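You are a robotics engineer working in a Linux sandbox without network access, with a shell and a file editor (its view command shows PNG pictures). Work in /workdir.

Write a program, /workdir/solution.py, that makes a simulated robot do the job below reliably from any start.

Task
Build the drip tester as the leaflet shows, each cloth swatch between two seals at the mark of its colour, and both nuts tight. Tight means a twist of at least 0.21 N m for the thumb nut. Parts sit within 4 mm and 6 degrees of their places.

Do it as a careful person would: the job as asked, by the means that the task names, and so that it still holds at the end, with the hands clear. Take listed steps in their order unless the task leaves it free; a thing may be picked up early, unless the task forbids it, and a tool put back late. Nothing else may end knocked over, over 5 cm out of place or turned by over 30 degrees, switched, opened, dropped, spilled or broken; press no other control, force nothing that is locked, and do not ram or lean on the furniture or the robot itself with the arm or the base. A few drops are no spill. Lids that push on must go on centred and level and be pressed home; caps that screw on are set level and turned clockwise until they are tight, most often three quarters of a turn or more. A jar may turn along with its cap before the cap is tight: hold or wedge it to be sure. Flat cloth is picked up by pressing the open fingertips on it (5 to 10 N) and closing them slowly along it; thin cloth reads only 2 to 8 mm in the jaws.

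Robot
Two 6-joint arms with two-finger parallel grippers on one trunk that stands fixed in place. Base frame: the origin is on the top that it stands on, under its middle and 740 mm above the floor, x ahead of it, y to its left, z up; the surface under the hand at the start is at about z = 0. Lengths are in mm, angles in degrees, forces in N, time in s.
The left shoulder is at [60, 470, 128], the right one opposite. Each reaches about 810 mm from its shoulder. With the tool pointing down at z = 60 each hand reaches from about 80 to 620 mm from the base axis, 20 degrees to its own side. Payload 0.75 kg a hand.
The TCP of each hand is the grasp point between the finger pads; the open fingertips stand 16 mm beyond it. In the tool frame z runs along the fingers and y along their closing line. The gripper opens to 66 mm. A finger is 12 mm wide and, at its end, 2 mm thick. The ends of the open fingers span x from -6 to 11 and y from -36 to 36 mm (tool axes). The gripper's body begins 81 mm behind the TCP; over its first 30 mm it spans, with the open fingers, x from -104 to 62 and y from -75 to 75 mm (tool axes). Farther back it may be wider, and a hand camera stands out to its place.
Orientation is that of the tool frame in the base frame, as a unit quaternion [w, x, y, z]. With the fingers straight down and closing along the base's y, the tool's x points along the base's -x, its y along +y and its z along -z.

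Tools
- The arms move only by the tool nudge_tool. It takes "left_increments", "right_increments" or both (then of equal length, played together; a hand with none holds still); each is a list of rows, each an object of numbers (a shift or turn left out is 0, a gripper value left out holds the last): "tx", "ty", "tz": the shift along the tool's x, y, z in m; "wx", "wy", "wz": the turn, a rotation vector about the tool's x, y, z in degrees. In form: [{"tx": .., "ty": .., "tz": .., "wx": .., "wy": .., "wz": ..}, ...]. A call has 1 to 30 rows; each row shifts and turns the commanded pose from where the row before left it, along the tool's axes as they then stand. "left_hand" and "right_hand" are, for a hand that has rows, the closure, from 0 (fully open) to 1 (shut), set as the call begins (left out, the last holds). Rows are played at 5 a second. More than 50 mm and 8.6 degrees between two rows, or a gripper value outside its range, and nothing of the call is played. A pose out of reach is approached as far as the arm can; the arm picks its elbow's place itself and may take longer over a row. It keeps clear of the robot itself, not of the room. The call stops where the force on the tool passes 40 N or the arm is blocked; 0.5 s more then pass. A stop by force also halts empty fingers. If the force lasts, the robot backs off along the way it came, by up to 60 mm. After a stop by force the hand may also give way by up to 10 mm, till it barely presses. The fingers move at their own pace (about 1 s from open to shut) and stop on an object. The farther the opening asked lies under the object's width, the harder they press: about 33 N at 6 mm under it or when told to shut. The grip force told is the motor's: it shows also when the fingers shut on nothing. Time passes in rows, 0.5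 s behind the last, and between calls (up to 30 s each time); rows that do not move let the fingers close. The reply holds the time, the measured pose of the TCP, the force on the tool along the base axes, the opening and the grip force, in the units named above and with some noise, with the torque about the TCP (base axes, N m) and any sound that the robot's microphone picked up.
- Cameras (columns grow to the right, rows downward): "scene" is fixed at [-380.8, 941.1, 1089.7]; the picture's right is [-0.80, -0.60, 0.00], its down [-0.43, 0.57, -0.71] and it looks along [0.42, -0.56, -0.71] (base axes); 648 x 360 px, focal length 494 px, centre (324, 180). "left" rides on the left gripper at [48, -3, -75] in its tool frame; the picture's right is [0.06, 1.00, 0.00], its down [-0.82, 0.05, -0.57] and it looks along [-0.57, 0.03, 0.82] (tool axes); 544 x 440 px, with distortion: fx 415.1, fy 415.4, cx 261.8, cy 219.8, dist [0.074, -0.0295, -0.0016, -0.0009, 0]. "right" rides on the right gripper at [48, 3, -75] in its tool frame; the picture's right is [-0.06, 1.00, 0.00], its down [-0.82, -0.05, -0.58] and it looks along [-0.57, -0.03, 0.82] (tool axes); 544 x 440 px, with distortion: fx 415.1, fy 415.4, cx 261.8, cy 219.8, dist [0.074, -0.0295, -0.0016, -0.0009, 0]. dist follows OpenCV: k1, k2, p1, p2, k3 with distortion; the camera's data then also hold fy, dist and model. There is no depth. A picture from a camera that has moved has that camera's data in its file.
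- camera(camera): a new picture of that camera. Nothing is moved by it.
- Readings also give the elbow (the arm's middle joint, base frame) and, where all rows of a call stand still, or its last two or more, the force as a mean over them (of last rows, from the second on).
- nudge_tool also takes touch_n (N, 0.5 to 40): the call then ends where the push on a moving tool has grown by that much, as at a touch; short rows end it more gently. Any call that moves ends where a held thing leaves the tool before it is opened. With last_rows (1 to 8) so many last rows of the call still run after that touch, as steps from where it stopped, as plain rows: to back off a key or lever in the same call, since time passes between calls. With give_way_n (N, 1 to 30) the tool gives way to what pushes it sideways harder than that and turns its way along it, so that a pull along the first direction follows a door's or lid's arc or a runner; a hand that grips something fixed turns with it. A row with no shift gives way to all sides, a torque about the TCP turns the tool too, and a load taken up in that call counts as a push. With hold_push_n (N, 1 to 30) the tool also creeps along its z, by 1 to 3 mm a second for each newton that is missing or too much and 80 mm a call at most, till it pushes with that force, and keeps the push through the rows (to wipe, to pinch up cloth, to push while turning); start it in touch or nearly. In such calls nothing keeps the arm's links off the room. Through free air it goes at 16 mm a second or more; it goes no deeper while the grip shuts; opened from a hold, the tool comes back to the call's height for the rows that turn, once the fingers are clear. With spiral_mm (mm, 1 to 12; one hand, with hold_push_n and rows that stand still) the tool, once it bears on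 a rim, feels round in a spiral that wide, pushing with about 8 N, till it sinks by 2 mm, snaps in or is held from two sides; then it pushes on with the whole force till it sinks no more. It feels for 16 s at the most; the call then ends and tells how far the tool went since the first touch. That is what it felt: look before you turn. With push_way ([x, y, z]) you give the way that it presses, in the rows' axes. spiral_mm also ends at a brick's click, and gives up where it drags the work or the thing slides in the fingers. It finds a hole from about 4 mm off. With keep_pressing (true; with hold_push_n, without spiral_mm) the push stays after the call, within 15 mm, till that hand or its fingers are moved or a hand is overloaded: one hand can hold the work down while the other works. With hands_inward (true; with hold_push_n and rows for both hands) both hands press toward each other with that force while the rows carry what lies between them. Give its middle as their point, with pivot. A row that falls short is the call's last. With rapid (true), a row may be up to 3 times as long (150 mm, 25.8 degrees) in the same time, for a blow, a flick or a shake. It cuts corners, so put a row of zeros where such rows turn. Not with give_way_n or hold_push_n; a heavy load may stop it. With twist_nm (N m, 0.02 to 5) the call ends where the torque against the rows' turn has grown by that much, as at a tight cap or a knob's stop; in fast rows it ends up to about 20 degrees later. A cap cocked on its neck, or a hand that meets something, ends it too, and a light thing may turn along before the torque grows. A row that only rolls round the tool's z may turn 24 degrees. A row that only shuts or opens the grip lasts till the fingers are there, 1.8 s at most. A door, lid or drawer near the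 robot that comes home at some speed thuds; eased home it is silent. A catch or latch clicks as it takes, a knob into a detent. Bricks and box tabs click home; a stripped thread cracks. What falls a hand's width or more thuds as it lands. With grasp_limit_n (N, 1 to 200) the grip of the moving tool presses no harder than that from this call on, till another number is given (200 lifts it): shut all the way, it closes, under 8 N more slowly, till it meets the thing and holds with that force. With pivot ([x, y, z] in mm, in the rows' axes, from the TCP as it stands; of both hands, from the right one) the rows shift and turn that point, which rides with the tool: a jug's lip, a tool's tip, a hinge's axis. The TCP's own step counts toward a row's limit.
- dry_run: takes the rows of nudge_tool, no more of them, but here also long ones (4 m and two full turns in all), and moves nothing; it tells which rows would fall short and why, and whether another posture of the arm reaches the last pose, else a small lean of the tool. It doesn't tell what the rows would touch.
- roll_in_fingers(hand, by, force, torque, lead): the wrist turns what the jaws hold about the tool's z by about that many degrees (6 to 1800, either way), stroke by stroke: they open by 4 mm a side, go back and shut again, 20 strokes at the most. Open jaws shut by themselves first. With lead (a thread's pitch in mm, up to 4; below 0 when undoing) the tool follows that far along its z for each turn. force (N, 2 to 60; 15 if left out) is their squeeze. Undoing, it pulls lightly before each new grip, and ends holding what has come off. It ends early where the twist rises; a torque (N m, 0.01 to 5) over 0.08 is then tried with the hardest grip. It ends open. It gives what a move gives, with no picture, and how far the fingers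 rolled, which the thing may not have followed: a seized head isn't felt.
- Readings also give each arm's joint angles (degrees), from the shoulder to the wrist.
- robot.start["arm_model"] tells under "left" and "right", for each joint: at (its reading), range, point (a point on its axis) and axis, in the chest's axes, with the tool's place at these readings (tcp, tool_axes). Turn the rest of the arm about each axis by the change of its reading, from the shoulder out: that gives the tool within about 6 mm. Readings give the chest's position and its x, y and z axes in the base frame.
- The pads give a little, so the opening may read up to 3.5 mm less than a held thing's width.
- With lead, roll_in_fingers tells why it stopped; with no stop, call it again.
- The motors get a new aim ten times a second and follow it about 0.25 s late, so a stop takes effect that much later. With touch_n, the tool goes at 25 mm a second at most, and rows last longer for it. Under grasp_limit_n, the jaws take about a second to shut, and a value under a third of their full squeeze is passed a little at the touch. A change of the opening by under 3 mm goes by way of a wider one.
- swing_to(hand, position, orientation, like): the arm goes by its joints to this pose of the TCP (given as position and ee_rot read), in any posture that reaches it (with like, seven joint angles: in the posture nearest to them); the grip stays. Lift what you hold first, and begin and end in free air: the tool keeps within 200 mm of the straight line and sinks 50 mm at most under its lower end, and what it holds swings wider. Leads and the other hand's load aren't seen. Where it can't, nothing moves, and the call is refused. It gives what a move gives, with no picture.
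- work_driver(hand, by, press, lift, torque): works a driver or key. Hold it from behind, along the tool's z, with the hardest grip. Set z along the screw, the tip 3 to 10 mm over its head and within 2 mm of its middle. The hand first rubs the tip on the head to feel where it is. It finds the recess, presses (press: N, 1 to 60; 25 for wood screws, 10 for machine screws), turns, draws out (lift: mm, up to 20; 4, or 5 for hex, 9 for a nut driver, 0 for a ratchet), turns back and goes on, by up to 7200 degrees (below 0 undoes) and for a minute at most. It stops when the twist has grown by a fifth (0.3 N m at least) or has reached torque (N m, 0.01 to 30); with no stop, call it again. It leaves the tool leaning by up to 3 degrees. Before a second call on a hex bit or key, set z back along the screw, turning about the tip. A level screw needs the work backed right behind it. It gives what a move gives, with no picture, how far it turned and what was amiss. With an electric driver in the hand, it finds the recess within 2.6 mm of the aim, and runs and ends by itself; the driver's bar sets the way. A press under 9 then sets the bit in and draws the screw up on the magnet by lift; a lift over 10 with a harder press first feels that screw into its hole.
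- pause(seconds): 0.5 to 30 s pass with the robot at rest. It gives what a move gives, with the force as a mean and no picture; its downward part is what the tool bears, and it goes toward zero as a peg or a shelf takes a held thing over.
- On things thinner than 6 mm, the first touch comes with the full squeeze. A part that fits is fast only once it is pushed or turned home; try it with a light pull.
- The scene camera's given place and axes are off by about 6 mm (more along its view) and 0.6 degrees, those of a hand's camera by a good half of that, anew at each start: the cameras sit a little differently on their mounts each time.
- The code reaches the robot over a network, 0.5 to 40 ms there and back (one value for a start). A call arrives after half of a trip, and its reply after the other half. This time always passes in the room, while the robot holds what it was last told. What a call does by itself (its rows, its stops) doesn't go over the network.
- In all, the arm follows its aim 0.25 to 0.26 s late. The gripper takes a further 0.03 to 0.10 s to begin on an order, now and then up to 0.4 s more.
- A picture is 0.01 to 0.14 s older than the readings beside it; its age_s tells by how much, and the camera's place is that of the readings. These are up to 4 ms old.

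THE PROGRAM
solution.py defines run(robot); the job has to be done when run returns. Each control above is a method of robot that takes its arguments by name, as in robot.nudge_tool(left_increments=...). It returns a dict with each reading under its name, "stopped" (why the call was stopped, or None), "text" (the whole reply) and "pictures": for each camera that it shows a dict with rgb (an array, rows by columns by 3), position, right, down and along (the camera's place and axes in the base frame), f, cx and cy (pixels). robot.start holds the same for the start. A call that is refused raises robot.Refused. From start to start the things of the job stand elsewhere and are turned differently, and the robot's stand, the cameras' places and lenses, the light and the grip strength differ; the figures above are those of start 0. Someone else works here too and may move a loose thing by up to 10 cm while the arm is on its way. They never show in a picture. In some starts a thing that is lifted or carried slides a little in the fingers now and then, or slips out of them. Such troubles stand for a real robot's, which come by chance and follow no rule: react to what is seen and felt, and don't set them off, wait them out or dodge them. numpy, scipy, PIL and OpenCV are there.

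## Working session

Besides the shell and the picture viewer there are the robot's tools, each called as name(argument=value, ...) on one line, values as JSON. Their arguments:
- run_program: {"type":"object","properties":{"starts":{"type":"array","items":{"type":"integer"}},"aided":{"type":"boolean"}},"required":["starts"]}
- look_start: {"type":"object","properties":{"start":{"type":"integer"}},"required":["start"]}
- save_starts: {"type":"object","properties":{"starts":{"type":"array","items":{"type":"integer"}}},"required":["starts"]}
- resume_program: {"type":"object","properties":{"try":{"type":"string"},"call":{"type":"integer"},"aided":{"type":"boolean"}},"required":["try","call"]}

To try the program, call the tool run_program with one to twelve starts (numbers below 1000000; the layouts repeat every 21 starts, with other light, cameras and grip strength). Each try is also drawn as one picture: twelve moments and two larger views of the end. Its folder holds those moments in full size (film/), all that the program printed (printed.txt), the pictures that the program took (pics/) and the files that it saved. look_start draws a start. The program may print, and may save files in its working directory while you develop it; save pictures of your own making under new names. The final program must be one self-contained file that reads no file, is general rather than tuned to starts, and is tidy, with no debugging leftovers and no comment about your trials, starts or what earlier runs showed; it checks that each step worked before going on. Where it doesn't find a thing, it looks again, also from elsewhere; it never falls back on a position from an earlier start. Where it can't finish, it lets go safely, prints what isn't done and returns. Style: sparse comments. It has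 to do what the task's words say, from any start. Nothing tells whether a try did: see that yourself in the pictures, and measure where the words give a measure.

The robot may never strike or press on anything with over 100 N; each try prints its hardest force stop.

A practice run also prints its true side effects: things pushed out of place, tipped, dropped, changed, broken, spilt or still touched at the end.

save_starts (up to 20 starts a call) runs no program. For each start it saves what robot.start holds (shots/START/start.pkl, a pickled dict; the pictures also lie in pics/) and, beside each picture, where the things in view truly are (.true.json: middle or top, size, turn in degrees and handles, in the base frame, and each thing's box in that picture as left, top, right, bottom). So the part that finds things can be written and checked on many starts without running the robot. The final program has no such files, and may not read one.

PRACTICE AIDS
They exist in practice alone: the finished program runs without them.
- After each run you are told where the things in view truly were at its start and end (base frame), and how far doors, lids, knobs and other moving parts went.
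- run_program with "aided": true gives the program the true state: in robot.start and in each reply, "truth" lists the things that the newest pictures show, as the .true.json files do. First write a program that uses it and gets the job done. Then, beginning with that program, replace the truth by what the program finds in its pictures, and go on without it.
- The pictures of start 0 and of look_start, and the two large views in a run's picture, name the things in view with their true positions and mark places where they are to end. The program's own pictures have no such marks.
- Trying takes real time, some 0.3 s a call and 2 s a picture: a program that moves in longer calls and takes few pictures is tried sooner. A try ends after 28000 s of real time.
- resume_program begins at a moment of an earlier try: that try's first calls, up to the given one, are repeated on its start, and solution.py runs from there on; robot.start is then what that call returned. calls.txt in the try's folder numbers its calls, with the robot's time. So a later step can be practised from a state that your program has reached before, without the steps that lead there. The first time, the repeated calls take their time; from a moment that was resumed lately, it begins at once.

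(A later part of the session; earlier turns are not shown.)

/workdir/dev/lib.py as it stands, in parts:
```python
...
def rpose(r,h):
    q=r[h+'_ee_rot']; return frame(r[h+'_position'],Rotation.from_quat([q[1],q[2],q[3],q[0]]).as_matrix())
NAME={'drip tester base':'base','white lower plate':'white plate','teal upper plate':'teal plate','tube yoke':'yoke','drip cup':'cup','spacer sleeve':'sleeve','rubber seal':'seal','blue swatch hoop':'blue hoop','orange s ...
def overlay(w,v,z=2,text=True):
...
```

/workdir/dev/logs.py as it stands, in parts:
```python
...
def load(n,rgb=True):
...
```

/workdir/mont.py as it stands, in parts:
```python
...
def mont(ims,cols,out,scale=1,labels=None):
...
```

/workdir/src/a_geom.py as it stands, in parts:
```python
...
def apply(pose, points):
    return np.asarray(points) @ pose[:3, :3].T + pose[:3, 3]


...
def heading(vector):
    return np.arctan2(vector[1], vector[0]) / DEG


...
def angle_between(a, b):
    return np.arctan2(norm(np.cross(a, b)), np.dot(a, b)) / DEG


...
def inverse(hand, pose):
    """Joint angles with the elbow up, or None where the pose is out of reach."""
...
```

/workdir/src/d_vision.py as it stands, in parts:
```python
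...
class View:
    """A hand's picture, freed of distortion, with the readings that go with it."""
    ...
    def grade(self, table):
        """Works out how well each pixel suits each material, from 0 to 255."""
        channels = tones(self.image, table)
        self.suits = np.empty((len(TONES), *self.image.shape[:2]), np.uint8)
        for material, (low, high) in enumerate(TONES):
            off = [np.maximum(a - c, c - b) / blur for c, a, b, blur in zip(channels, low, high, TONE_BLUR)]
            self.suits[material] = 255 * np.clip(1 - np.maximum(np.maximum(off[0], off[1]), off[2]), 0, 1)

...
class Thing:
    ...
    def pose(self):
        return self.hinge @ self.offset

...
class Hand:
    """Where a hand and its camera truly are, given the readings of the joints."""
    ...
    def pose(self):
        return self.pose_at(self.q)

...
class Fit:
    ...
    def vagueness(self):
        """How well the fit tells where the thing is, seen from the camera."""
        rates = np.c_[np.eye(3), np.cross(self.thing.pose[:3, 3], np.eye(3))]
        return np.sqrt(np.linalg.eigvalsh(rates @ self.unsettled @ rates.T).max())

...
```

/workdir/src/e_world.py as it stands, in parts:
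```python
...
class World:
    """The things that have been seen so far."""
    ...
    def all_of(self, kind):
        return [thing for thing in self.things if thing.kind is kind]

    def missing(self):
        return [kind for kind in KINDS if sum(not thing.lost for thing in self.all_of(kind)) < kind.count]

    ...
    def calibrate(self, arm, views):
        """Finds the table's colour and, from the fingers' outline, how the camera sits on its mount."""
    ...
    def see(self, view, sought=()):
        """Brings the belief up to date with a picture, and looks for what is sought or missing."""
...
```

```bash
cd /workdir; cat src/f_arm.py src/g_plan.py src/h_job.py; cat dev/lib.py dev/v1.py dev/rec.py dev/logs.py dev/show.py; cat solution.py
```

```text
# --------------------------------------------------------------------- arm

class Trouble(Exception):
    """A step did not work."""


class Arm(Hand):
    """Moves a hand to true poses in spite of the friction in its joints."""

    PLAY = np.array([0.28, 0.6, 0.45, 0.15, 0.15, 0.3])
    SAG = np.array([0, 0.2, 0.5, 0, 0, 0])
    SCATTER = np.array([0.05, 0.06, 0.06, 0.05, 0.05, 0.08])
    SUBSETS = np.array(list(itertools.product((False, True), repeat=6)))

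    def __init__(self, robot, belief, name):
        super().__init__(belief, name)
        self.robot, self.stopped = robot, None
        self.read(robot.start)
        self.forget_aim()

    def read(self, reply):
        w, x, y, z = reply[f"{self.name}_ee_rot"]
        q = inverse(self.name, frame(reply[f"{self.name}_position"], Rotation.from_quat([x, y, z, w]).as_matrix()))
        told = np.delete(reply[f"{self.name}_joint angles"], 2)
        self.q = q if q is not None and np.abs(q - told).max() < 1 else told
        self.width, self.force = reply[f"{self.name}_grip_width"], np.array(reply[f"{self.name}_force"])
        self.stopped = reply.get("stopped")
        return reply

    def forget_aim(self):
        self.aim, self.play, self.aim_known = self.q.copy(), np.zeros(6), False

    def renew_aim(self):
        """After a stop the robot's own aim is unknown; a swing to where the hand is sets it."""
        aim = self.q - self.SAG * (gravity(self.name, self.q) - 3)
        pose = forward(self.name, aim)
        x, y, z, w = Rotation.from_matrix(pose[:3, :3]).as_quat()
        try:
            self.read(self.robot.swing_to(hand=self.name, position=pose[:3, 3].tolist(), orientation=[w, x, y, z],
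                                          like=np.insert(aim, 2, 0).tolist()))
        except self.robot.Refused:
            return
        self.aim, self.play, self.aim_known = aim, np.zeros(6), not self.stopped

    def send(self, steps, **options):
        rows = [dict(zip(("tx", "ty", "tz", "wx", "wy", "wz"), (step * np.repeat([1e-3, 1], 3)).tolist())) for step in steps]
        for first in range(0, len(rows), 30):
            reply = self.read(self.robot.nudge_tool(**{f"{self.name}_increments": rows[first:first + 30]}, **options))
            if self.stopped:
                self.forget_aim()
                break
        return reply

    def follow(self, path, stride=45.0, rest=0):
        """Goes through these joint readings; a joint that turns round first takes up its play."""
        aims, at, play = [self.aim], self.q, self.play
        for goal in path:
            way = np.sign(goal - at) * (np.abs(goal - at) > 0.01)
            take_up = np.where(way * play < self.PLAY * np.abs(way), way * self.PLAY - play, 0)
            if len(aims) == 1 and np.abs(take_up).max() > 0.2:
                aims.append(aims[-1] + take_up)
                play, take_up = play + take_up, 0
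            sag = self.SAG * (gravity(self.name, goal) - gravity(self.name, at))
            start, end = aims[-1], aims[-1] + goal - at + take_up - sag
            poses = [forward(self.name, q) for q in np.linspace(start, end, 5)]
            steps = np.array([step_between(a, b) for a, b in zip(poses, poses[1:])])
            count = 4 * max(norm(steps[:, :3], axis=1).max() / stride, norm(steps[:, 3:], axis=1).max() / 7.8)
            aims += list(np.linspace(start, end, int(count) + 2)[1:])
            at, play = goal, play + take_up
        poses = [forward(self.name, q) for q in aims]
        before, expected, self.aim = self.q, at - self.q, aims[-1]
        self.send([step_between(a, b) for a, b in zip(poses, poses[1:])] + [np.zeros(6)] * rest)
        if np.abs(self.aim - self.q).max() > 5:
            self.forget_aim()
        elif not self.stopped:
            stuck = np.abs(self.q - before) < np.minimum(0.04, np.abs(expected) / 2)
            self.play = np.where(stuck, 0.7 * play, play)
        return not self.stopped

    def straight(self, pose, stride=12.0):
        start, q = self.pose, []
        count = int(norm(pose[:3, 3] - start[:3, 3]) / 15) + 1
        for share in np.arange(1, count + 1) / count:
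            q.append(self.joints_for(stepped(start, share * step_between(start, pose))))
        if any(goal is None for goal in q):
            raise Trouble("out of reach")
        return self.follow(q, stride)

    def miss(self, pose, point):
        """How far a point of the tool must still shift, and the tool turn, in base axes."""
        now = self.pose
        return np.r_[apply(pose, point) - apply(now, point), rotvec(pose[:3, :3] @ now[:3, :3].T)]

    def settle(self, pose, point, tolerances, tries=6):
        """Brings a point of the tool to its place by those joints whose move is likely to do the most good."""
        for _ in range(tries):
            miss = self.miss(pose, point) / tolerances
            if norm(miss) < 1 or self.stopped:
                break
            twist = joint_twists(self.name, self.q)
            rates = np.vstack([twist[:3] + np.cross(twist[3:].T, apply(self.pose, point)).T, twist[3:] / DEG])
            rates /= np.array(tolerances)[:, None]
            choices = []
            for subset in self.SUBSETS[1:]:
                turn = np.zeros(6)
                turn[subset] = np.linalg.lstsq(rates[:, subset], miss, rcond=None)[0]
                scatter = subset * (self.SCATTER + 0.12 * np.abs(np.sign(turn) * self.PLAY - self.play))
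                choices.append((norm(rates @ turn - miss)**2 + norm(rates * scatter)**2, turn))
            self.follow([self.q + min(choices, key=lambda choice: choice[0])[1]], stride=12)
        return norm(self.miss(pose, point) / tolerances) < 1.5

    def jaws(self, width, **options):
        closure = float(np.clip((OPEN + 0.6 - width) / (OPEN + 0.6), 0, 1)) * (width < OPEN - 1)
        self.send([np.zeros(6)], **{f"{self.name}_hand": closure}, **options)

    def picture(self):
        return View(self.robot.camera(camera=self.name)["pictures"][self.name], self)


# ---------------------------------------------------------------- planning

def box(x, y, z):
    return np.array(list(itertools.product(x, y, z)), float)


FINGER_CORNERS = np.vstack([box((-4, 10), (0, 3), [16]), box((-16, 21), (0, 20), [-25]), box((-24, 30), (0, 24), (-55, -78))])
BODY_CORNERS = [box((-28, 30), (-76, 76), (-125, -78)), box((20, 66), (-14, 14), (-94, -68)),
                box((-106, -28), (-24, 24), (-148, -100)), box((-36, 36), (-36, 36), (-235, -125))]
FINGER_PLANES, BODY_PLANES = hull(FINGER_CORNERS), [hull(corners) for corners in BODY_CORNERS]
PAD = np.array([2.0, 0, 10])
HOVER = 30.0


def grasp(thing, tilt):
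    """The thing's pose in the tool frame when it is held at this tilt, with the fingertips clear of its support."""
    kind, pose = thing.kind, thing.pose
    lean = (abs(tilt) - angle_between(pose[:3, 2], UP)) * DEG
    height = apply(pose, kind.grip * UP)[2] - apply(pose, kind.shape.points)[:, 2].min()
    short = max(0, 1.2 + 6 * np.cos(lean) + 8 * abs(np.sin(lean)) - height) / max(np.cos(lean), 0.5)
    return frame(PAD * [kind is not NUT, 1, 1] + short * UP) @ inv(tool_pose(kind.grip * UP, 0, tilt))


def backed(pose, by):
    return pose @ frame(-by * UP)


def overlap(kind, relative):
    """How far the tool must back off for the fingertips to be clear of the thing."""
    return 16 - apply(relative, kind.shape.points[np.abs(kind.shape.points[:, 0]) < 30])[:, 2].min()


class Room:
    """Points on everything that a hand has to keep clear of."""

    def __init__(self, world, without=()):
        placed = [(t.kind.shape, t.pose) for t in world.things if t not in without and not isinstance(t.parent, Hand)]
        self.cloud = np.vstack([apply(pose, shape.cloud) for shape, pose in placed + FIXTURES])

    def clearance(self, arm, pose, q, width, load=None):
        """The least gap to the fingers, the rest of the arm or a load, given as (kind, pose in the tool frame)."""
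        tips = apply(pose, np.vstack([FINGER_CORNERS + [0, width / 2, 0], FINGER_CORNERS * [1, -1, 1] - [0, width / 2, 0]]))
        lowest = tips[:, 2].min()
        local = (self.cloud - pose[:3, 3]) @ pose[:3, :3]
        near = norm(local + 90 * UP, axis=1) < 260
        gaps = [lowest + 30 * (lowest > 0), apply(pose, np.vstack(BODY_CORNERS))[:, 2].min() - 12]
        if near.any():
            gaps += [outside(planes, local[near]).min() - 5 for planes in BODY_PLANES]
            beside = local[near & (self.cloud[:, 2] > lowest - 0.6 - 30 * (load is not None))]
            if len(beside):
                gaps.append(outside(FINGER_PLANES, np.c_[beside[:, 0], np.abs(beside[:, 1]) - width / 2, beside[:, 2]]).min())
            if load:
                gaps += [outside(load[0].planes, apply(inv(load[1]), local[near])).min(),
                         apply(pose @ load[1], load[0].shape.points)[:, 2].min()]
        elbow, wrist = chain(arm.name, q)[2][2:4]
        high = self.cloud[(self.cloud[:, 2] > 100) & (norm(self.cloud[:, :2] - SHOULDER[arm.name][:2], axis=1) > 110)]
        shares = np.clip((high - elbow) @ (wrist - elbow) / FOREARM**2, 0, 1)
        return min(*gaps, norm(high - elbow - np.outer(shares, wrist - elbow), axis=1).min() - 45)

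    def gap_around(self, kind, pose):
        """The least gap between a thing's upright shadow and anything that stands higher than its underside."""
        footprint = apply(pose, kind.shape.points)
        sides = ConvexHull(footprint[:, :2]).equations
        points = self.cloud[(self.cloud[:, 2] > footprint[:, 2].min() + 2) & (norm(self.cloud[:, :2] - pose[:2, 3], axis=1) < 260)]
        return (sides[:, :2] @ points[:, :2].T + sides[:, 2:]).max(0).min() if len(points) else 100.0


def strain(q):
    """How awkward a posture is; None if it can't be had with room to spare."""
    if q is None or q[2] < 32 or np.any(q < JOINT_MIN + 8) or np.any(q > JOINT_MAX - 6) or q[4] < 12:
        return None
    return max(0, 55 - q[2]) / 15 + (q[3] / 60)**2 + (q[5] / 130)**2 + max(0, 30 - q[4]) / 15


def best_turn(arm, room, kind, relative, pose, rise, width):
    """The cheapest way (cost, turn about the thing's axis) for the hand to hold a thing at `pose`.

    The hand has to back off from there, and to lift the thing by `rise`.
    """
    ways = []
    away = overlap(kind, relative) + HOVER
    for turn in range(0, 360, 15 if kind.round else 180):
        tool = pose @ frame(rotation=rot_z(turn)) @ inv(relative)
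        if abs(tool[2, 1]) > 0.2 or tool[2, 2] > 0.05:
            continue
        poses = [tool, shifted(tool, rise * UP), backed(tool, away), shifted(tool, rise / 2 * UP), backed(tool, away / 2)]
        joints = [arm.joints_for(p) for p in poses[:3]]
        strains = [strain(q) for q in joints]
        if None not in strains:
            ways.append((max(strains) + 10 * abs(tool[2, 1]), turn, poses, joints + joints[:2]))
    best = (np.inf, None)
    for cost, turn, poses, joints in sorted(ways, key=lambda way: way[0]):
        if cost >= best[0]:
            break
        gap = np.inf
        for p, q in zip(poses, joints):
            gap = min(gap, room.clearance(arm, p, q, width))
            if gap < 0.8:
                break
        else:
            best = min(best, (cost + max(0, 12 / (gap + 1) - 1), turn), key=lambda way: way[0])
    return best


def fouls_gripper(kind, relative):
    return min(outside(planes, apply(relative, kind.shape.cloud)).min() for planes in BODY_PLANES) < 5


def best_transfer(arms, room, thing, goal, rise, tilts):
    """The cheapest (cost, arm, grasp, turn) that takes a thing to `goal` in one go."""
    kind, best = thing.kind, (np.inf, None, None, None)
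    if room.gap_around(kind, thing.pose) < 0.5 and thing.pose[2, 2] > 0.9 and not thing.dropped and kind.height < 40:
        return best
    for penalty, tilt in enumerate(tilts):
        relative = grasp(thing, tilt)
        for arm in arms if penalty < best[0] and not fouls_gripper(kind, relative) else ():
            cost, turn = best_turn(arm, room, kind, relative, thing.pose, 25, min(kind.width + 11, OPEN))
            if cost + penalty < best[0]:
                cost += penalty + best_turn(arm, room, kind, relative, goal, rise, kind.width + 5)[0]
                best = min(best, (cost, arm, relative, turn), key=lambda way: way[0])
    return best


def route(arm, room, goal, load):
    """Joint readings that lead to `goal` over everything."""

    def raised(q, height, pull):
        pose = arm.pose_at(q)
        outward = (pose[:3, 3] - SHOULDER[arm.name]) * [1, 1, 0]
        for share in np.linspace(min(pull, max(0, 1 - 230 / norm(outward))), 0.6, 12):
            found = arm.joints_for(shifted(pose, max(0, height - pose[2, 3]) * UP - share * outward))
            if strain(found) is not None:
                return found
        return q

    def gap(a, b):
        count = int(np.abs(b - a) @ [9, 9, 7, 3, 3, 2] / 25) + 2
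        return min(room.clearance(arm, arm.pose_at(q), q, arm.width, load) for q in np.linspace(a, b, count))

    ends = [arm.q, goal]
    wanted = min(22, *(gap(q, q) - 3 for q in ends))
    far = norm(arm.pose_at(goal)[:2, 3] - arm.pose[:2, 3]) > 90
    hang = -apply(arm.pose @ load[1], load[0].shape.points)[:, 2].min() + arm.pose[2, 3] if load else 16
    best = (-np.inf, None)
    for pull, height in itertools.product((0, 0.2, 0.4), (150 * far + hang + np.arange(0, 250, 50))):
        up, over = (raised(q, height, pull) for q in ends)
        least = min(gap(up, over) - 22 * far, gap(arm.q, up) - wanted, gap(over, goal) - wanted) - wanted * (not far)
        best = max(best, (least, [up, over, goal]), key=lambda way: way[0])
        if least >= 0:
            break
    if best[0] < -min(18, wanted + 10):
        raise Trouble("no free way")
    return best[1]


# --------------------------------------------------------------------- job

SURVEY = [(400, 82), (400, 58), (400, 34), (400, 10), (400, -14), (150, -20), (150, 25), (150, 70)]


class Job:
    def __init__(self, robot):
        self.robot, self.world = robot, World()
        self.arms = [Arm(robot, self.world.belief, name) for name in SIDE]

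    def rest_pose(self, arm, radius=300, inward=0, tilt=0):
        azimuth = SIDE[arm.name] * inward
        return tool_pose(SHOULDER[arm.name] * [1, 1, 0] + rot_z(azimuth) @ [radius, 0, 260], azimuth, tilt)

    def survey(self):
        views = []
        for arm in self.arms:
            arm.renew_aim()
            arm.follow([inverse(arm.name, self.rest_pose(arm))])
        for arm in self.arms:
            taken = []
            for radius, inward in SURVEY:
                arm.follow([inverse(arm.name, self.rest_pose(arm, radius, inward, -13))], rest=1)
                taken.append(arm.picture())
            arm.follow([inverse(arm.name, self.rest_pose(arm))])
            self.world.calibrate(arm, taken)
            views += taken


def run(robot):
    Job(robot).survey()
import sys,glob,time,pickle; sys.path[:0]=['/workdir/dev','/workdir']
for f in sorted(glob.glob('/workdir/src/*.py')): exec(compile(open(f).read(),f,'exec'))
from logs import *
from mont import mont
np.set_printoptions(precision=2,suppress=True,linewidth=170)
def rpose(r,h):
    q=r[h+'_ee_rot']; return frame(r[h+'_position'],Rotation.from_quat([q[1],q[2],q[3],q[0]]).as_matrix())
NAME={'drip tester base':'base','white lower plate':'white plate','teal upper plate':'teal plate','tube yoke':'yoke','drip cup':'cup','spacer sleeve':'sleeve','rubber seal':'seal','blue swatch hoop':'blue hoop','orange swatch hoop':'orange hoop','water tube':'tube','funnel':'funnel'}
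def overlay(w,v,z=2,text=True):
    im=cv2.resize((255*(np.clip(v.image,0,255)[:,:,::-1]/255.)**.8).astype(np.uint8),None,fx=z,fy=z,interpolation=cv2.INTER_CUBIC); C=v.arm.camera; lab=[]
    for t in w.things:
        e=w.edges(v,t)
        if not len(e[0]): continue
        uv,n=v.trace(C,apply(t.pose,e[0]),e[1]@t.pose[:3,:3].T)
        for u,nn,s in zip(uv,n,e[2]):
            tt=np.array([-nn[1],nn[0]]); p=[tuple(((u+k*tt+.5)*z*16-8).astype(int).tolist()) for k in (-1,1)]; cv2.line(im,*p,(255,0,255) if t.lost else (0,0,255) if DISTINCT[tuple(s)] else (0,200,0),1,cv2.LINE_AA,4)
        lab.append((uv.mean(0),t.kind.name[:6]+(' %.2f'%t.agreement if t.agreement is not None else '')))
    im=cv2.rotate(im,cv2.ROTATE_180)
    if text:
        for u,s in lab: cv2.putText(im,s,tuple(((v.size-u)*z+[8,-14*z]).astype(int).tolist()),0,.3*z,(255,60,0),z//2+1 if z>2 else 1,cv2.LINE_AA)
    return im
def compare(w,truth):
    out=[]
    for t in w.things:
        c=apply(t.pose,t.kind.height/2*UP); d=[np.array(a['centre'][:2])-c[:2] for a in truth if NAME.get(a['name'])==t.kind.name]; d=min(d,key=norm) if d else None
        out.append('%s%s %s'%(t.kind.name,'?'*t.lost,('err %.1f %.1f'%tuple(d)) if d is not None and norm(d)<40 else 'at %.0f %.0f'%tuple(c[:2]))+(' tilt %.0f'%angle_between(t.pose[:3,2],UP) if t.pose[2,2]<.9999 else ''))
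    return '; '.join(out)
from lib import *
L=load(sys.argv[1]); w=World(); H={h:Hand(w.belief,h) for h in SIDE}; views=[]; last=L[0][3]; truth=[]
for k,n,kw,r,dt in L:
    truth+=r.get('truth',[])
    if n=='nudge_tool': last=r
    if n=='camera' and kw['camera']!='scene':
        h=kw['camera']; H[h].q=inverse(h,rpose(last,h)); H[h].width=last[h+'_grip_width']
        if H[h].width>60 and not (sys.argv[1]=='5' and k==63): views.append((k,View(r['pictures'][h],H[h])))
for h in SIDE:
    print(w.calibrate(H[h],[v for k,v in views if v.arm is H[h]][:8]),H[h].table,w.belief.x[H[h].mount])
ims={}
for k,v in views:
    t=time.time(); n=len(w.things); w.see(v,KINDS); print(k,'%.1fs'%(time.time()-t),' '.join(('+' if i>=n else '')+'%s:%.2f%s'%(t.kind.name[:5],t.agreement,'?'*t.lost) for i,t in enumerate(w.things) if t.agreement is not None))
    if str(k) in sys.argv[2:]: ims[k]=overlay(w,v)
print(compare(w,truth)); print([k.name for k in w.missing()])
for h in SIDE: print(w.belief.x[H[h].joints],w.belief.x[H[h].flange],w.belief.x[H[h].mount])
if ims: mont(list(ims.values()),3,'/workdir/tmp/m.png',.55,list(ims))
import pickle as _pk, time as _tm
class Rec:
    def __init__(s,robot):
        s.r=robot; s.start=robot.start; s.Refused=robot.Refused; s.f=open('log.pkl','wb'); s.n=0; s.w('start',{},robot.start,0)
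    def w(s,name,kw,r,dt):
        r=dict(r)
        if r.get('pictures'): r['pictures']={k:{a:b for a,b in v.items() if a!='rgb'} for k,v in r['pictures'].items()}
        _pk.dump((s.n,name,kw,r,dt),s.f); s.f.flush(); s.n+=1
    def __getattr__(s,name):
        def f(**kw):
            t=_tm.time()
            try: r=getattr(s.r,name)(**kw)
            except s.Refused as e:
                s.w(name,kw,{'refused':str(e)},0); raise
            s.w(name,kw,r,_tm.time()-t); return r
        return f
import pickle,glob,cv2,os
def rundir(n):
    n=str(n).split("_"); return glob.glob(f"/workdir/runs/{int(n[0]):03d}_start"+(n[1] if len(n)>1 else "*"))[0]
def load(n,rgb=True):
    d=rundir(n); out=[]
    with open(d+'/log.pkl','rb') as f:
        while True:
            try: out.append(pickle.load(f))
            except EOFError: break
    files=sorted(glob.glob(d+'/pics/*.png'),key=lambda f:int(os.path.basename(f).split('_')[0]))
    first=int(os.path.basename(files[0]).split('_')[0])
    st=[f for f in files if int(os.path.basename(f).split('_')[0])==first]; rest=files[len(st):]
    for k,name,kw,r,dt in out:
        for c,p in (r.get('pictures') or {}).items():
            f=[x for x in st if x.endswith(c+'.png')][0] if k==0 else (rest.pop(0) if rest else None)
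            p['file']=f
            if rgb and f: p['rgb']=cv2.imread(f)[:,:,::-1].copy()
    return out
import sys,glob; sys.path.insert(0,'/workdir')
from mont import *
from logs import *
L=load(sys.argv[1],False); cols=int(sys.argv[2]); sc=float(sys.argv[3])
ims=[];lab=[]
for a in sys.argv[4:]:
    f=list(L[int(a)][3]['pictures'].values())[0]['file']
    im=cv2.imread(f)
    ims.append(im if 'scene' in f else cv2.rotate(im,cv2.ROTATE_180)); lab.append(a)
mont(ims,cols,'/workdir/tmp/m.png',sc,lab)
import sys; sys.path.insert(0,'/workdir/dev')
import lib
from rec import Rec
def run(robot): lib.run(Rec(robot))
```

```bash
cd /workdir/dev; ls ../runs | head -50; time python v1.py 8_0 | cut -c1-400; cat ../mont.py
```

```text
003_start9
004_start9
005_start9
006_start18
006_start7
007_start9
008_start0
008_start1
008_start10
008_start11
008_start2
008_start3
008_start4
008_start5
008_start6
008_start7
008_start8
008_start9
True [197.25 189.58 160.88] [-0.12  0.01  1.34 -0.09  0.06  0.1 ]
True [207.34 187.04 152.83] [ 1.4   0.21 -7.35 -0.01 -0.07  0.11]
6 0.4s +blue :1.00 +sleev:0.79
8 0.8s blue :0.47 sleev:1.00 +base:0.97 +white:0.99 +teal :0.89 +orang:1.00
10 0.5s base:0.84 white:0.93 teal :0.73 +leafl:0.98 +cup:1.00
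12 0.4s white:0.91 leafl:0.71
14 0.1s 
16 0.6s +woode:0.99 +funne:0.71 +cup:0.97 +seal:1.00 +seal:1.00 +sleev:1.00
18 0.4s base:0.45 white:0.96 cup:0.94 woode:1.00 funne:0.75 cup:0.68 seal:1.00 seal:1.00 sleev:1.00 +seal:1.00 +seal:0.88
20 0.1s sleev:0.97 base:0.70 white:0.92 funne:0.82 seal:1.00 seal:0.97 seal:1.00
23 0.1s sleev:1.00 base:0.83 white:1.00
25 0.5s blue :1.00 base:0.87 white:0.96 teal :0.91 leafl:1.00 cup:0.89 +nut:0.72
27 0.4s blue :0.93 base:0.17 teal :0.79 leafl:0.85 nut:0.57 +yoke:0.85
29 0.2s yoke:0.80 +sleev:0.70
31 0.4s 
33 0.3s +leafl:0.96
35 0.4s blue :0.82 teal :1.00 orang:0.91 nut:0.88 yoke:0.62 leafl:1.00 +nut:0.78
37 0.2s blue :0.98 base:0.66 teal :0.89 orang:0.97 nut:1.00 nut:0.90 +white:1.00
blue hoop err -4.2 -0.8; sleeve err 1.3 1.3; base err -0.3 -2.5; white plate err 2.3 -5.2; teal plate err -2.2 -4.3; orange hoop err -5.5 -0.4; leaflet at 531 37; cup err 0.7 -9.3; wooden block at 412 470; funnel err 5.0 -1.9 tilt 75; cup err 10.2 -2.9; seal err 7.5 -5.6; seal err 6.5 -1.7; sleeve err 8.5 -3.2; seal err 5.3 -3.6; seal err 4.8 -1.9; nut at 366 -183; yoke err -7.1 -4.2; sleeve at 71
['funnel', 'tube']
[-1.88 -0.11 -0.05  1.9   2.45 -0.06 -0.03 -0.02 -0.01 -0.05] [ 0.26  0.29 -0.03  0.18 -0.13 -0.01] [ 0.03 -0.08  1.33 -0.15 -0.02  0.09]
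[ 1.92  0.01 -0.01 -2.47 -2.33 -1.58  0.01 -0.03  0.01  0.06] [ 0.1   0.1   0.29  0.13 -0.1  -0.03] [ 1.5   0.12 -7.32 -0.06 -0.13  0.1 ]
import sys,cv2,numpy as np
def mont(ims,cols,out,scale=1,labels=None):
    ims=[cv2.imread(i) if isinstance(i,str) else i for i in ims]
    h=max(i.shape[0] for i in ims); w=max(i.shape[1] for i in ims)
    ims=[cv2.copyMakeBorder(i,0,h-i.shape[0],0,w-i.shape[1],cv2.BORDER_CONSTANT) for i in ims]
    if scale!=1: ims=[cv2.resize(i,None,fx=scale,fy=scale,interpolation=cv2.INTER_CUBIC if scale>1 else cv2.INTER_AREA) for i in ims]
    if labels:
        for i,l in zip(ims,labels): cv2.putText(i,str(l),(3,14),0,0.5,(0,0,255),1,cv2.LINE_AA)
    while len(ims)%cols: ims.append(np.zeros_like(ims[0]))
    cv2.imwrite(out,np.vstack([np.hstack(ims[i:i+cols]) for i in range(0,len(ims),cols)]))
if __name__=='__main__':
    import os
    f=sys.argv[3:]
    mont(f,int(sys.argv[1]),'/workdir/tmp/m.png',float(sys.argv[2]),[os.path.basename(x)[:-4] for x in f])
real	0m6.486s
user	0m10.013s
sys	0m0.108s
```

```bash
cd /workdir/dev; sed -i "s#mont(list(ims.values()),3,'/workdir/tmp/m.png',.55,list(ims))#mont(list(ims.values()),4,'/workdir/tmp/m.png',.45,list(ims))#" v1.py; python v1.py 8_0 6 8 10 12 14 16 18 20 23 25 27 29 31 33 35 37 >/dev/null
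```

```text
(no output)
```

View /workdir/tmp/m.png

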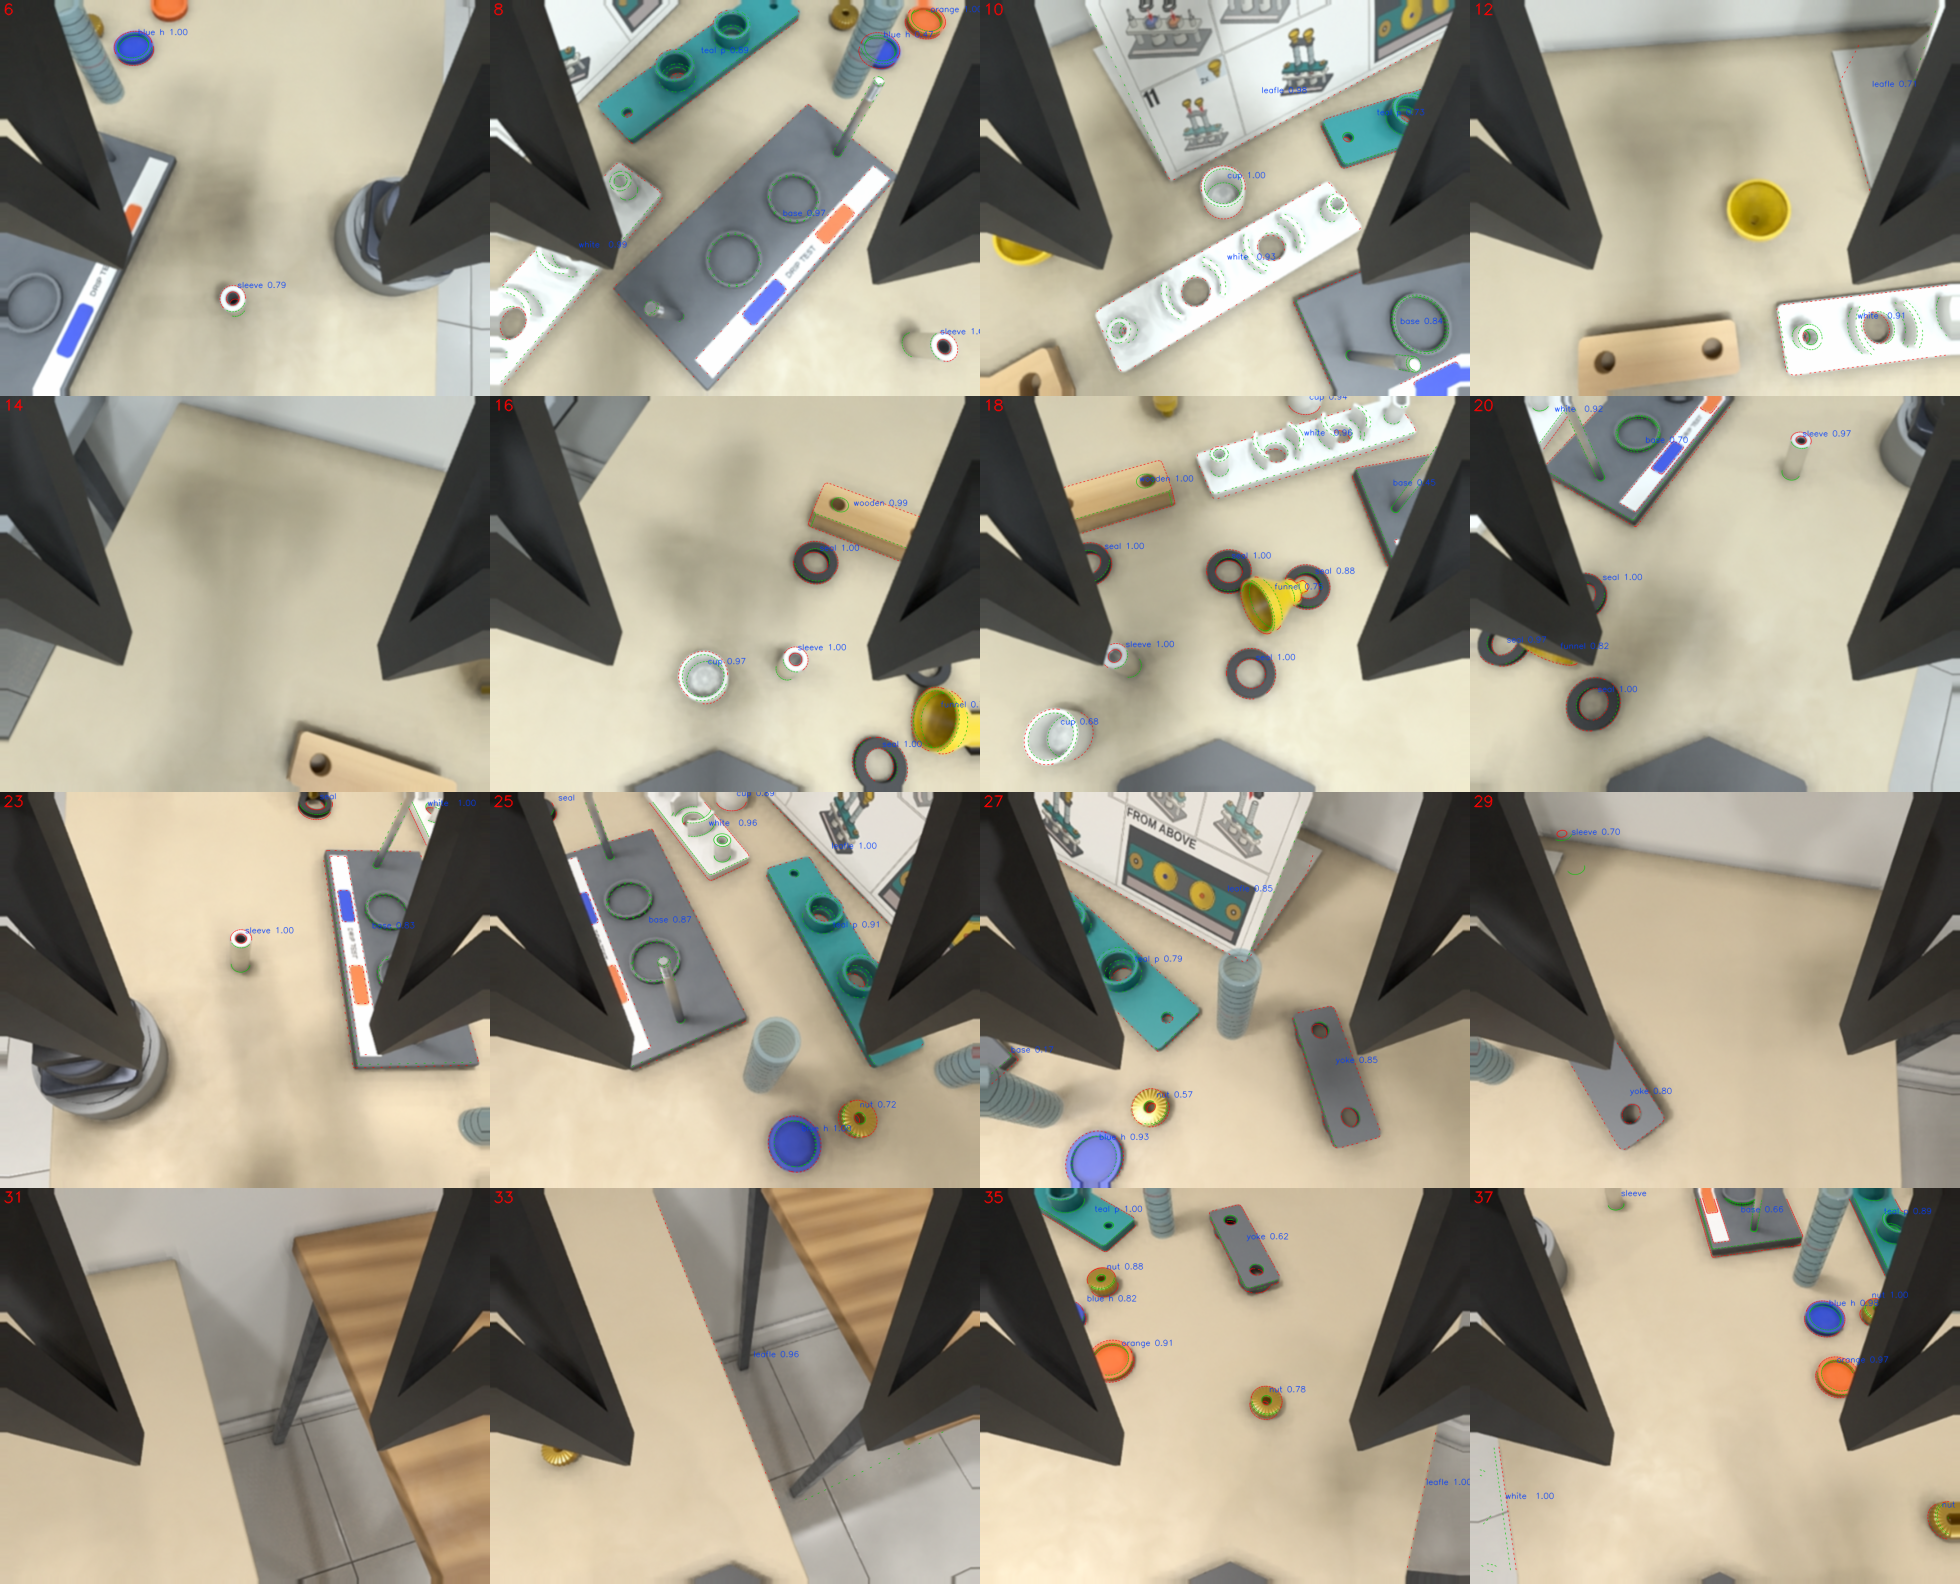

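View /workdir/start0/pics/000_scene.png

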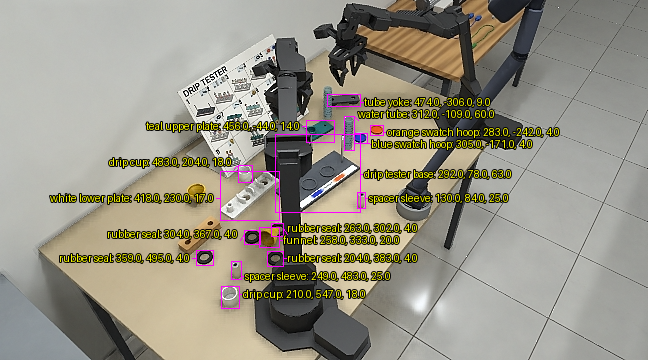

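```bash
cd /workdir/dev; cat > v2.py <<'E'
# survey evaluation over many logs: python v2.py 8_0 8_1 ...
from lib import *
import json,multiprocessing as mp,os
def truth_of(start):
    out=[]
    for f in glob.glob(f'/workdir/shots/{start%21}/pics/*.true.json'):
        d=json.load(open(f)); out+= d if isinstance(d,list) else d.get('things',d.get('truth'))
    return out
def views_of(run):
    L=load(run); w=World(); H={h:Hand(w.belief,h) for h in SIDE}; views=[]; last=L[0][3]; truth=[]
    for k,n,kw,r,dt in L:
        truth+=r.get('truth',[])
        if n=='nudge_tool': last=r
        if n=='camera' and kw['camera']!='scene':
            h=kw['camera']; H[h].q=inverse(h,rpose(last,h)); H[h].width=last[h+'_grip_width']
            v=View(r['pictures'][h],H[h]); v.k=k; views.append(v)
    ok=[w.calibrate(H[h],[v for v in views if v.arm is H[h]][:8]) for h in SIDE]
    return w,H,views,truth,ok
def one(run):
    cv2.setNumThreads(1)
    w,H,views,truth,ok=views_of(run); t=time.time()
    w.survey(views)
    out=[];errs=[]
    for th in w.things:
        c=apply(th.pose,th.kind.height/2*UP); d=[np.array(a['centre'][:2])-c[:2] for a in truth if NAME.get(a['name'])==th.kind.name]; d=min(d,key=norm) if d else None
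        if d is not None and norm(d)<15 and not th.lost: errs.append(norm(d))
        elif th.kind not in (NUT,BLOCK) or th.lost or len(w.all_of(th.kind))>th.kind.count: out.append('%s%s@%.0f,%.0f'%(th.kind.name,'?'*th.lost,*c[:2])+('/%.0f'%heading(th.pose[:,0]) if not th.kind.round else ''))
        if th.pose[2,2]<.999: out.append('%s tilt %.0f'%(th.kind.name,angle_between(th.pose[:3,2],UP)))
    return '%s %s %.0fs err %.1f/%.1f miss %s | %s'%(run,'' if all(ok) else ok,time.time()-t,np.mean(errs),max(errs),[k.name for k in w.missing()],' '.join(out))
if __name__=='__main__':
    with mp.Pool(2) as p:
        for s in p.imap(one,sys.argv[1:]): print(s,flush=True)
E
cat >> ../src/e_world.py <<'E'

    def survey(self, views):
        for view in views:
            self.see(view, KINDS)
E
export OMP_NUM_THREADS=1 OPENBLAS_NUM_THREADS=1; time python v2.py 8_{0,1,2,3,4,5,6,7,8,9,10,11}
```

```text
8_0  7s err 6.3/10.6 miss ['funnel', 'tube'] | leaflet@531,37/-88 funnel tilt 75 sleeve@710,-189 leaflet@404,-566/-179 white plate@-73,-287/91
8_1  7s err 5.9/9.4 miss ['funnel', 'tube', 'seal'] | white plate@626,321/176 leaflet@486,148/-94 leaflet@391,-715/1
8_2 [np.True_, np.False_] 7s err 1.6/3.4 miss ['yoke', 'tube', 'blue hoop'] | leaflet@501,-112/-96 funnel@116,217 funnel tilt 3 funnel tilt 3 leaflet@220,-271/99 leaflet@190,-666/179
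8_3  7s err 2.9/6.8 miss ['yoke', 'funnel', 'tube'] | leaflet@537,7/-91 leaflet@301,653/0 funnel@223,514 funnel tilt 3 leaflet@489,-674/179
8_4  7s err 4.4/6.2 miss ['funnel', 'tube', 'seal'] | leaflet@529,-88/-94 leaflet@431,601/-0
8_5  8s err 2.8/9.6 miss ['funnel', 'tube', 'nut'] | leaflet@534,55/-89 sleeve@710,274 leaflet@645,653/0 leaflet@302,652/-0 sleeve@709,-162
8_6  7s err 5.1/9.7 miss ['tube', 'nut'] | leaflet@502,-41/-88 funnel@547,321 funnel tilt 3 leaflet@311,650/-0 funnel tilt 77 leaflet@178,-669/180
8_7  8s err 4.8/8.6 miss ['tube', 'cup'] | leaflet@486,105/-88 white plate@731,429/-90 funnel@252,663 funnel tilt 70 leaflet@698,-330/-91
8_8  10s err 1.9/5.1 miss ['yoke', 'funnel', 'tube', 'cup'] | white plate@-80,-254/90 white plate@-81,156/90 leaflet@495,98/-85 funnel@498,557 leaflet@381,-568/180
8_9  6s err 2.3/4.0 miss ['funnel', 'tube'] | leaflet@532,-58/-91 funnel tilt 3 tube@395,-407
8_10  8s err 3.1/5.5 miss ['funnel', 'tube', 'cup'] | white plate@-77,-271/90 leaflet@486,172/-94 white plate@462,733/1 funnel@208,400 leaflet@332,-617/-180
8_11  7s err 4.3/7.7 miss ['white plate', 'wooden block', 'funnel', 'tube', 'cup', 'seal', 'nut'] | leaflet@415,-75/-79 leaflet@744,199/177 wooden block?@425,364/89 leaflet@657,649/-0 leaflet@313,651/-0
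real	0m48.169s
user	1m33.593s
sys	0m0.592s
```

```bash
cd /workdir/dev; cat > v3.py <<'E'
# python v3.py RUN CALL KINDNAME : debug discovery
from v2 import *
w,H,views,truth,ok=views_of(sys.argv[1]); K=int(sys.argv[2]); kind=globals()[sys.argv[3]]
for v in views:
    if v.k==K: break
    w.see(v,KINDS)
so,sl,co=World.settled,World.slid,World.convincing; ims=[]
def slid(s,v,t):
    r=sl(s,v,t)
    if t.kind is kind and r>.2: print(' slid %.2f'%r,t.pose[:3,3],t.pose[:3,2])
    return r
def conv(s,v,f):
    r=co(s,v,f)
    if f.thing.kind is kind:
        print('  fit',r,'agr %.2f n %d vag %.1f'%(f.agreement,f.count,f.vagueness()),f.thing.pose[:3,3],f.thing.pose[:3,2])
        add=f.thing not in s.things; s.things+= [f.thing]*add; ims.append(overlay(s,v,2,False)); s.things=s.things[:len(s.things)-add]
        global mask; mask=v.suits[kind.colour].copy()
    return r
World.slid,World.convincing=slid,conv
w.see(v,KINDS); v.grade(v.arm.table)
ims=[cv2.resize(cv2.cvtColor(v.suits[kind.colour][::-1,::-1],cv2.COLOR_GRAY2BGR),None,fx=2,fy=2)]+(ims[:3] or [overlay(w,v,2,False)])
mont(ims,2,'/workdir/tmp/m.png',.7)
E
python v3.py 8_0 27 TUBE
```

```text
 slid 0.29 [ 314.27 -106.77    0.  ] [0. 0. 1.]
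 slid 0.32 [ 470.52 -199.55    0.  ] [0. 0. 1.]
  fit True agr 0.59 n 34 vag 0.2 [ 469.9  -200.56    0.  ] [0. 0. 1.]
```

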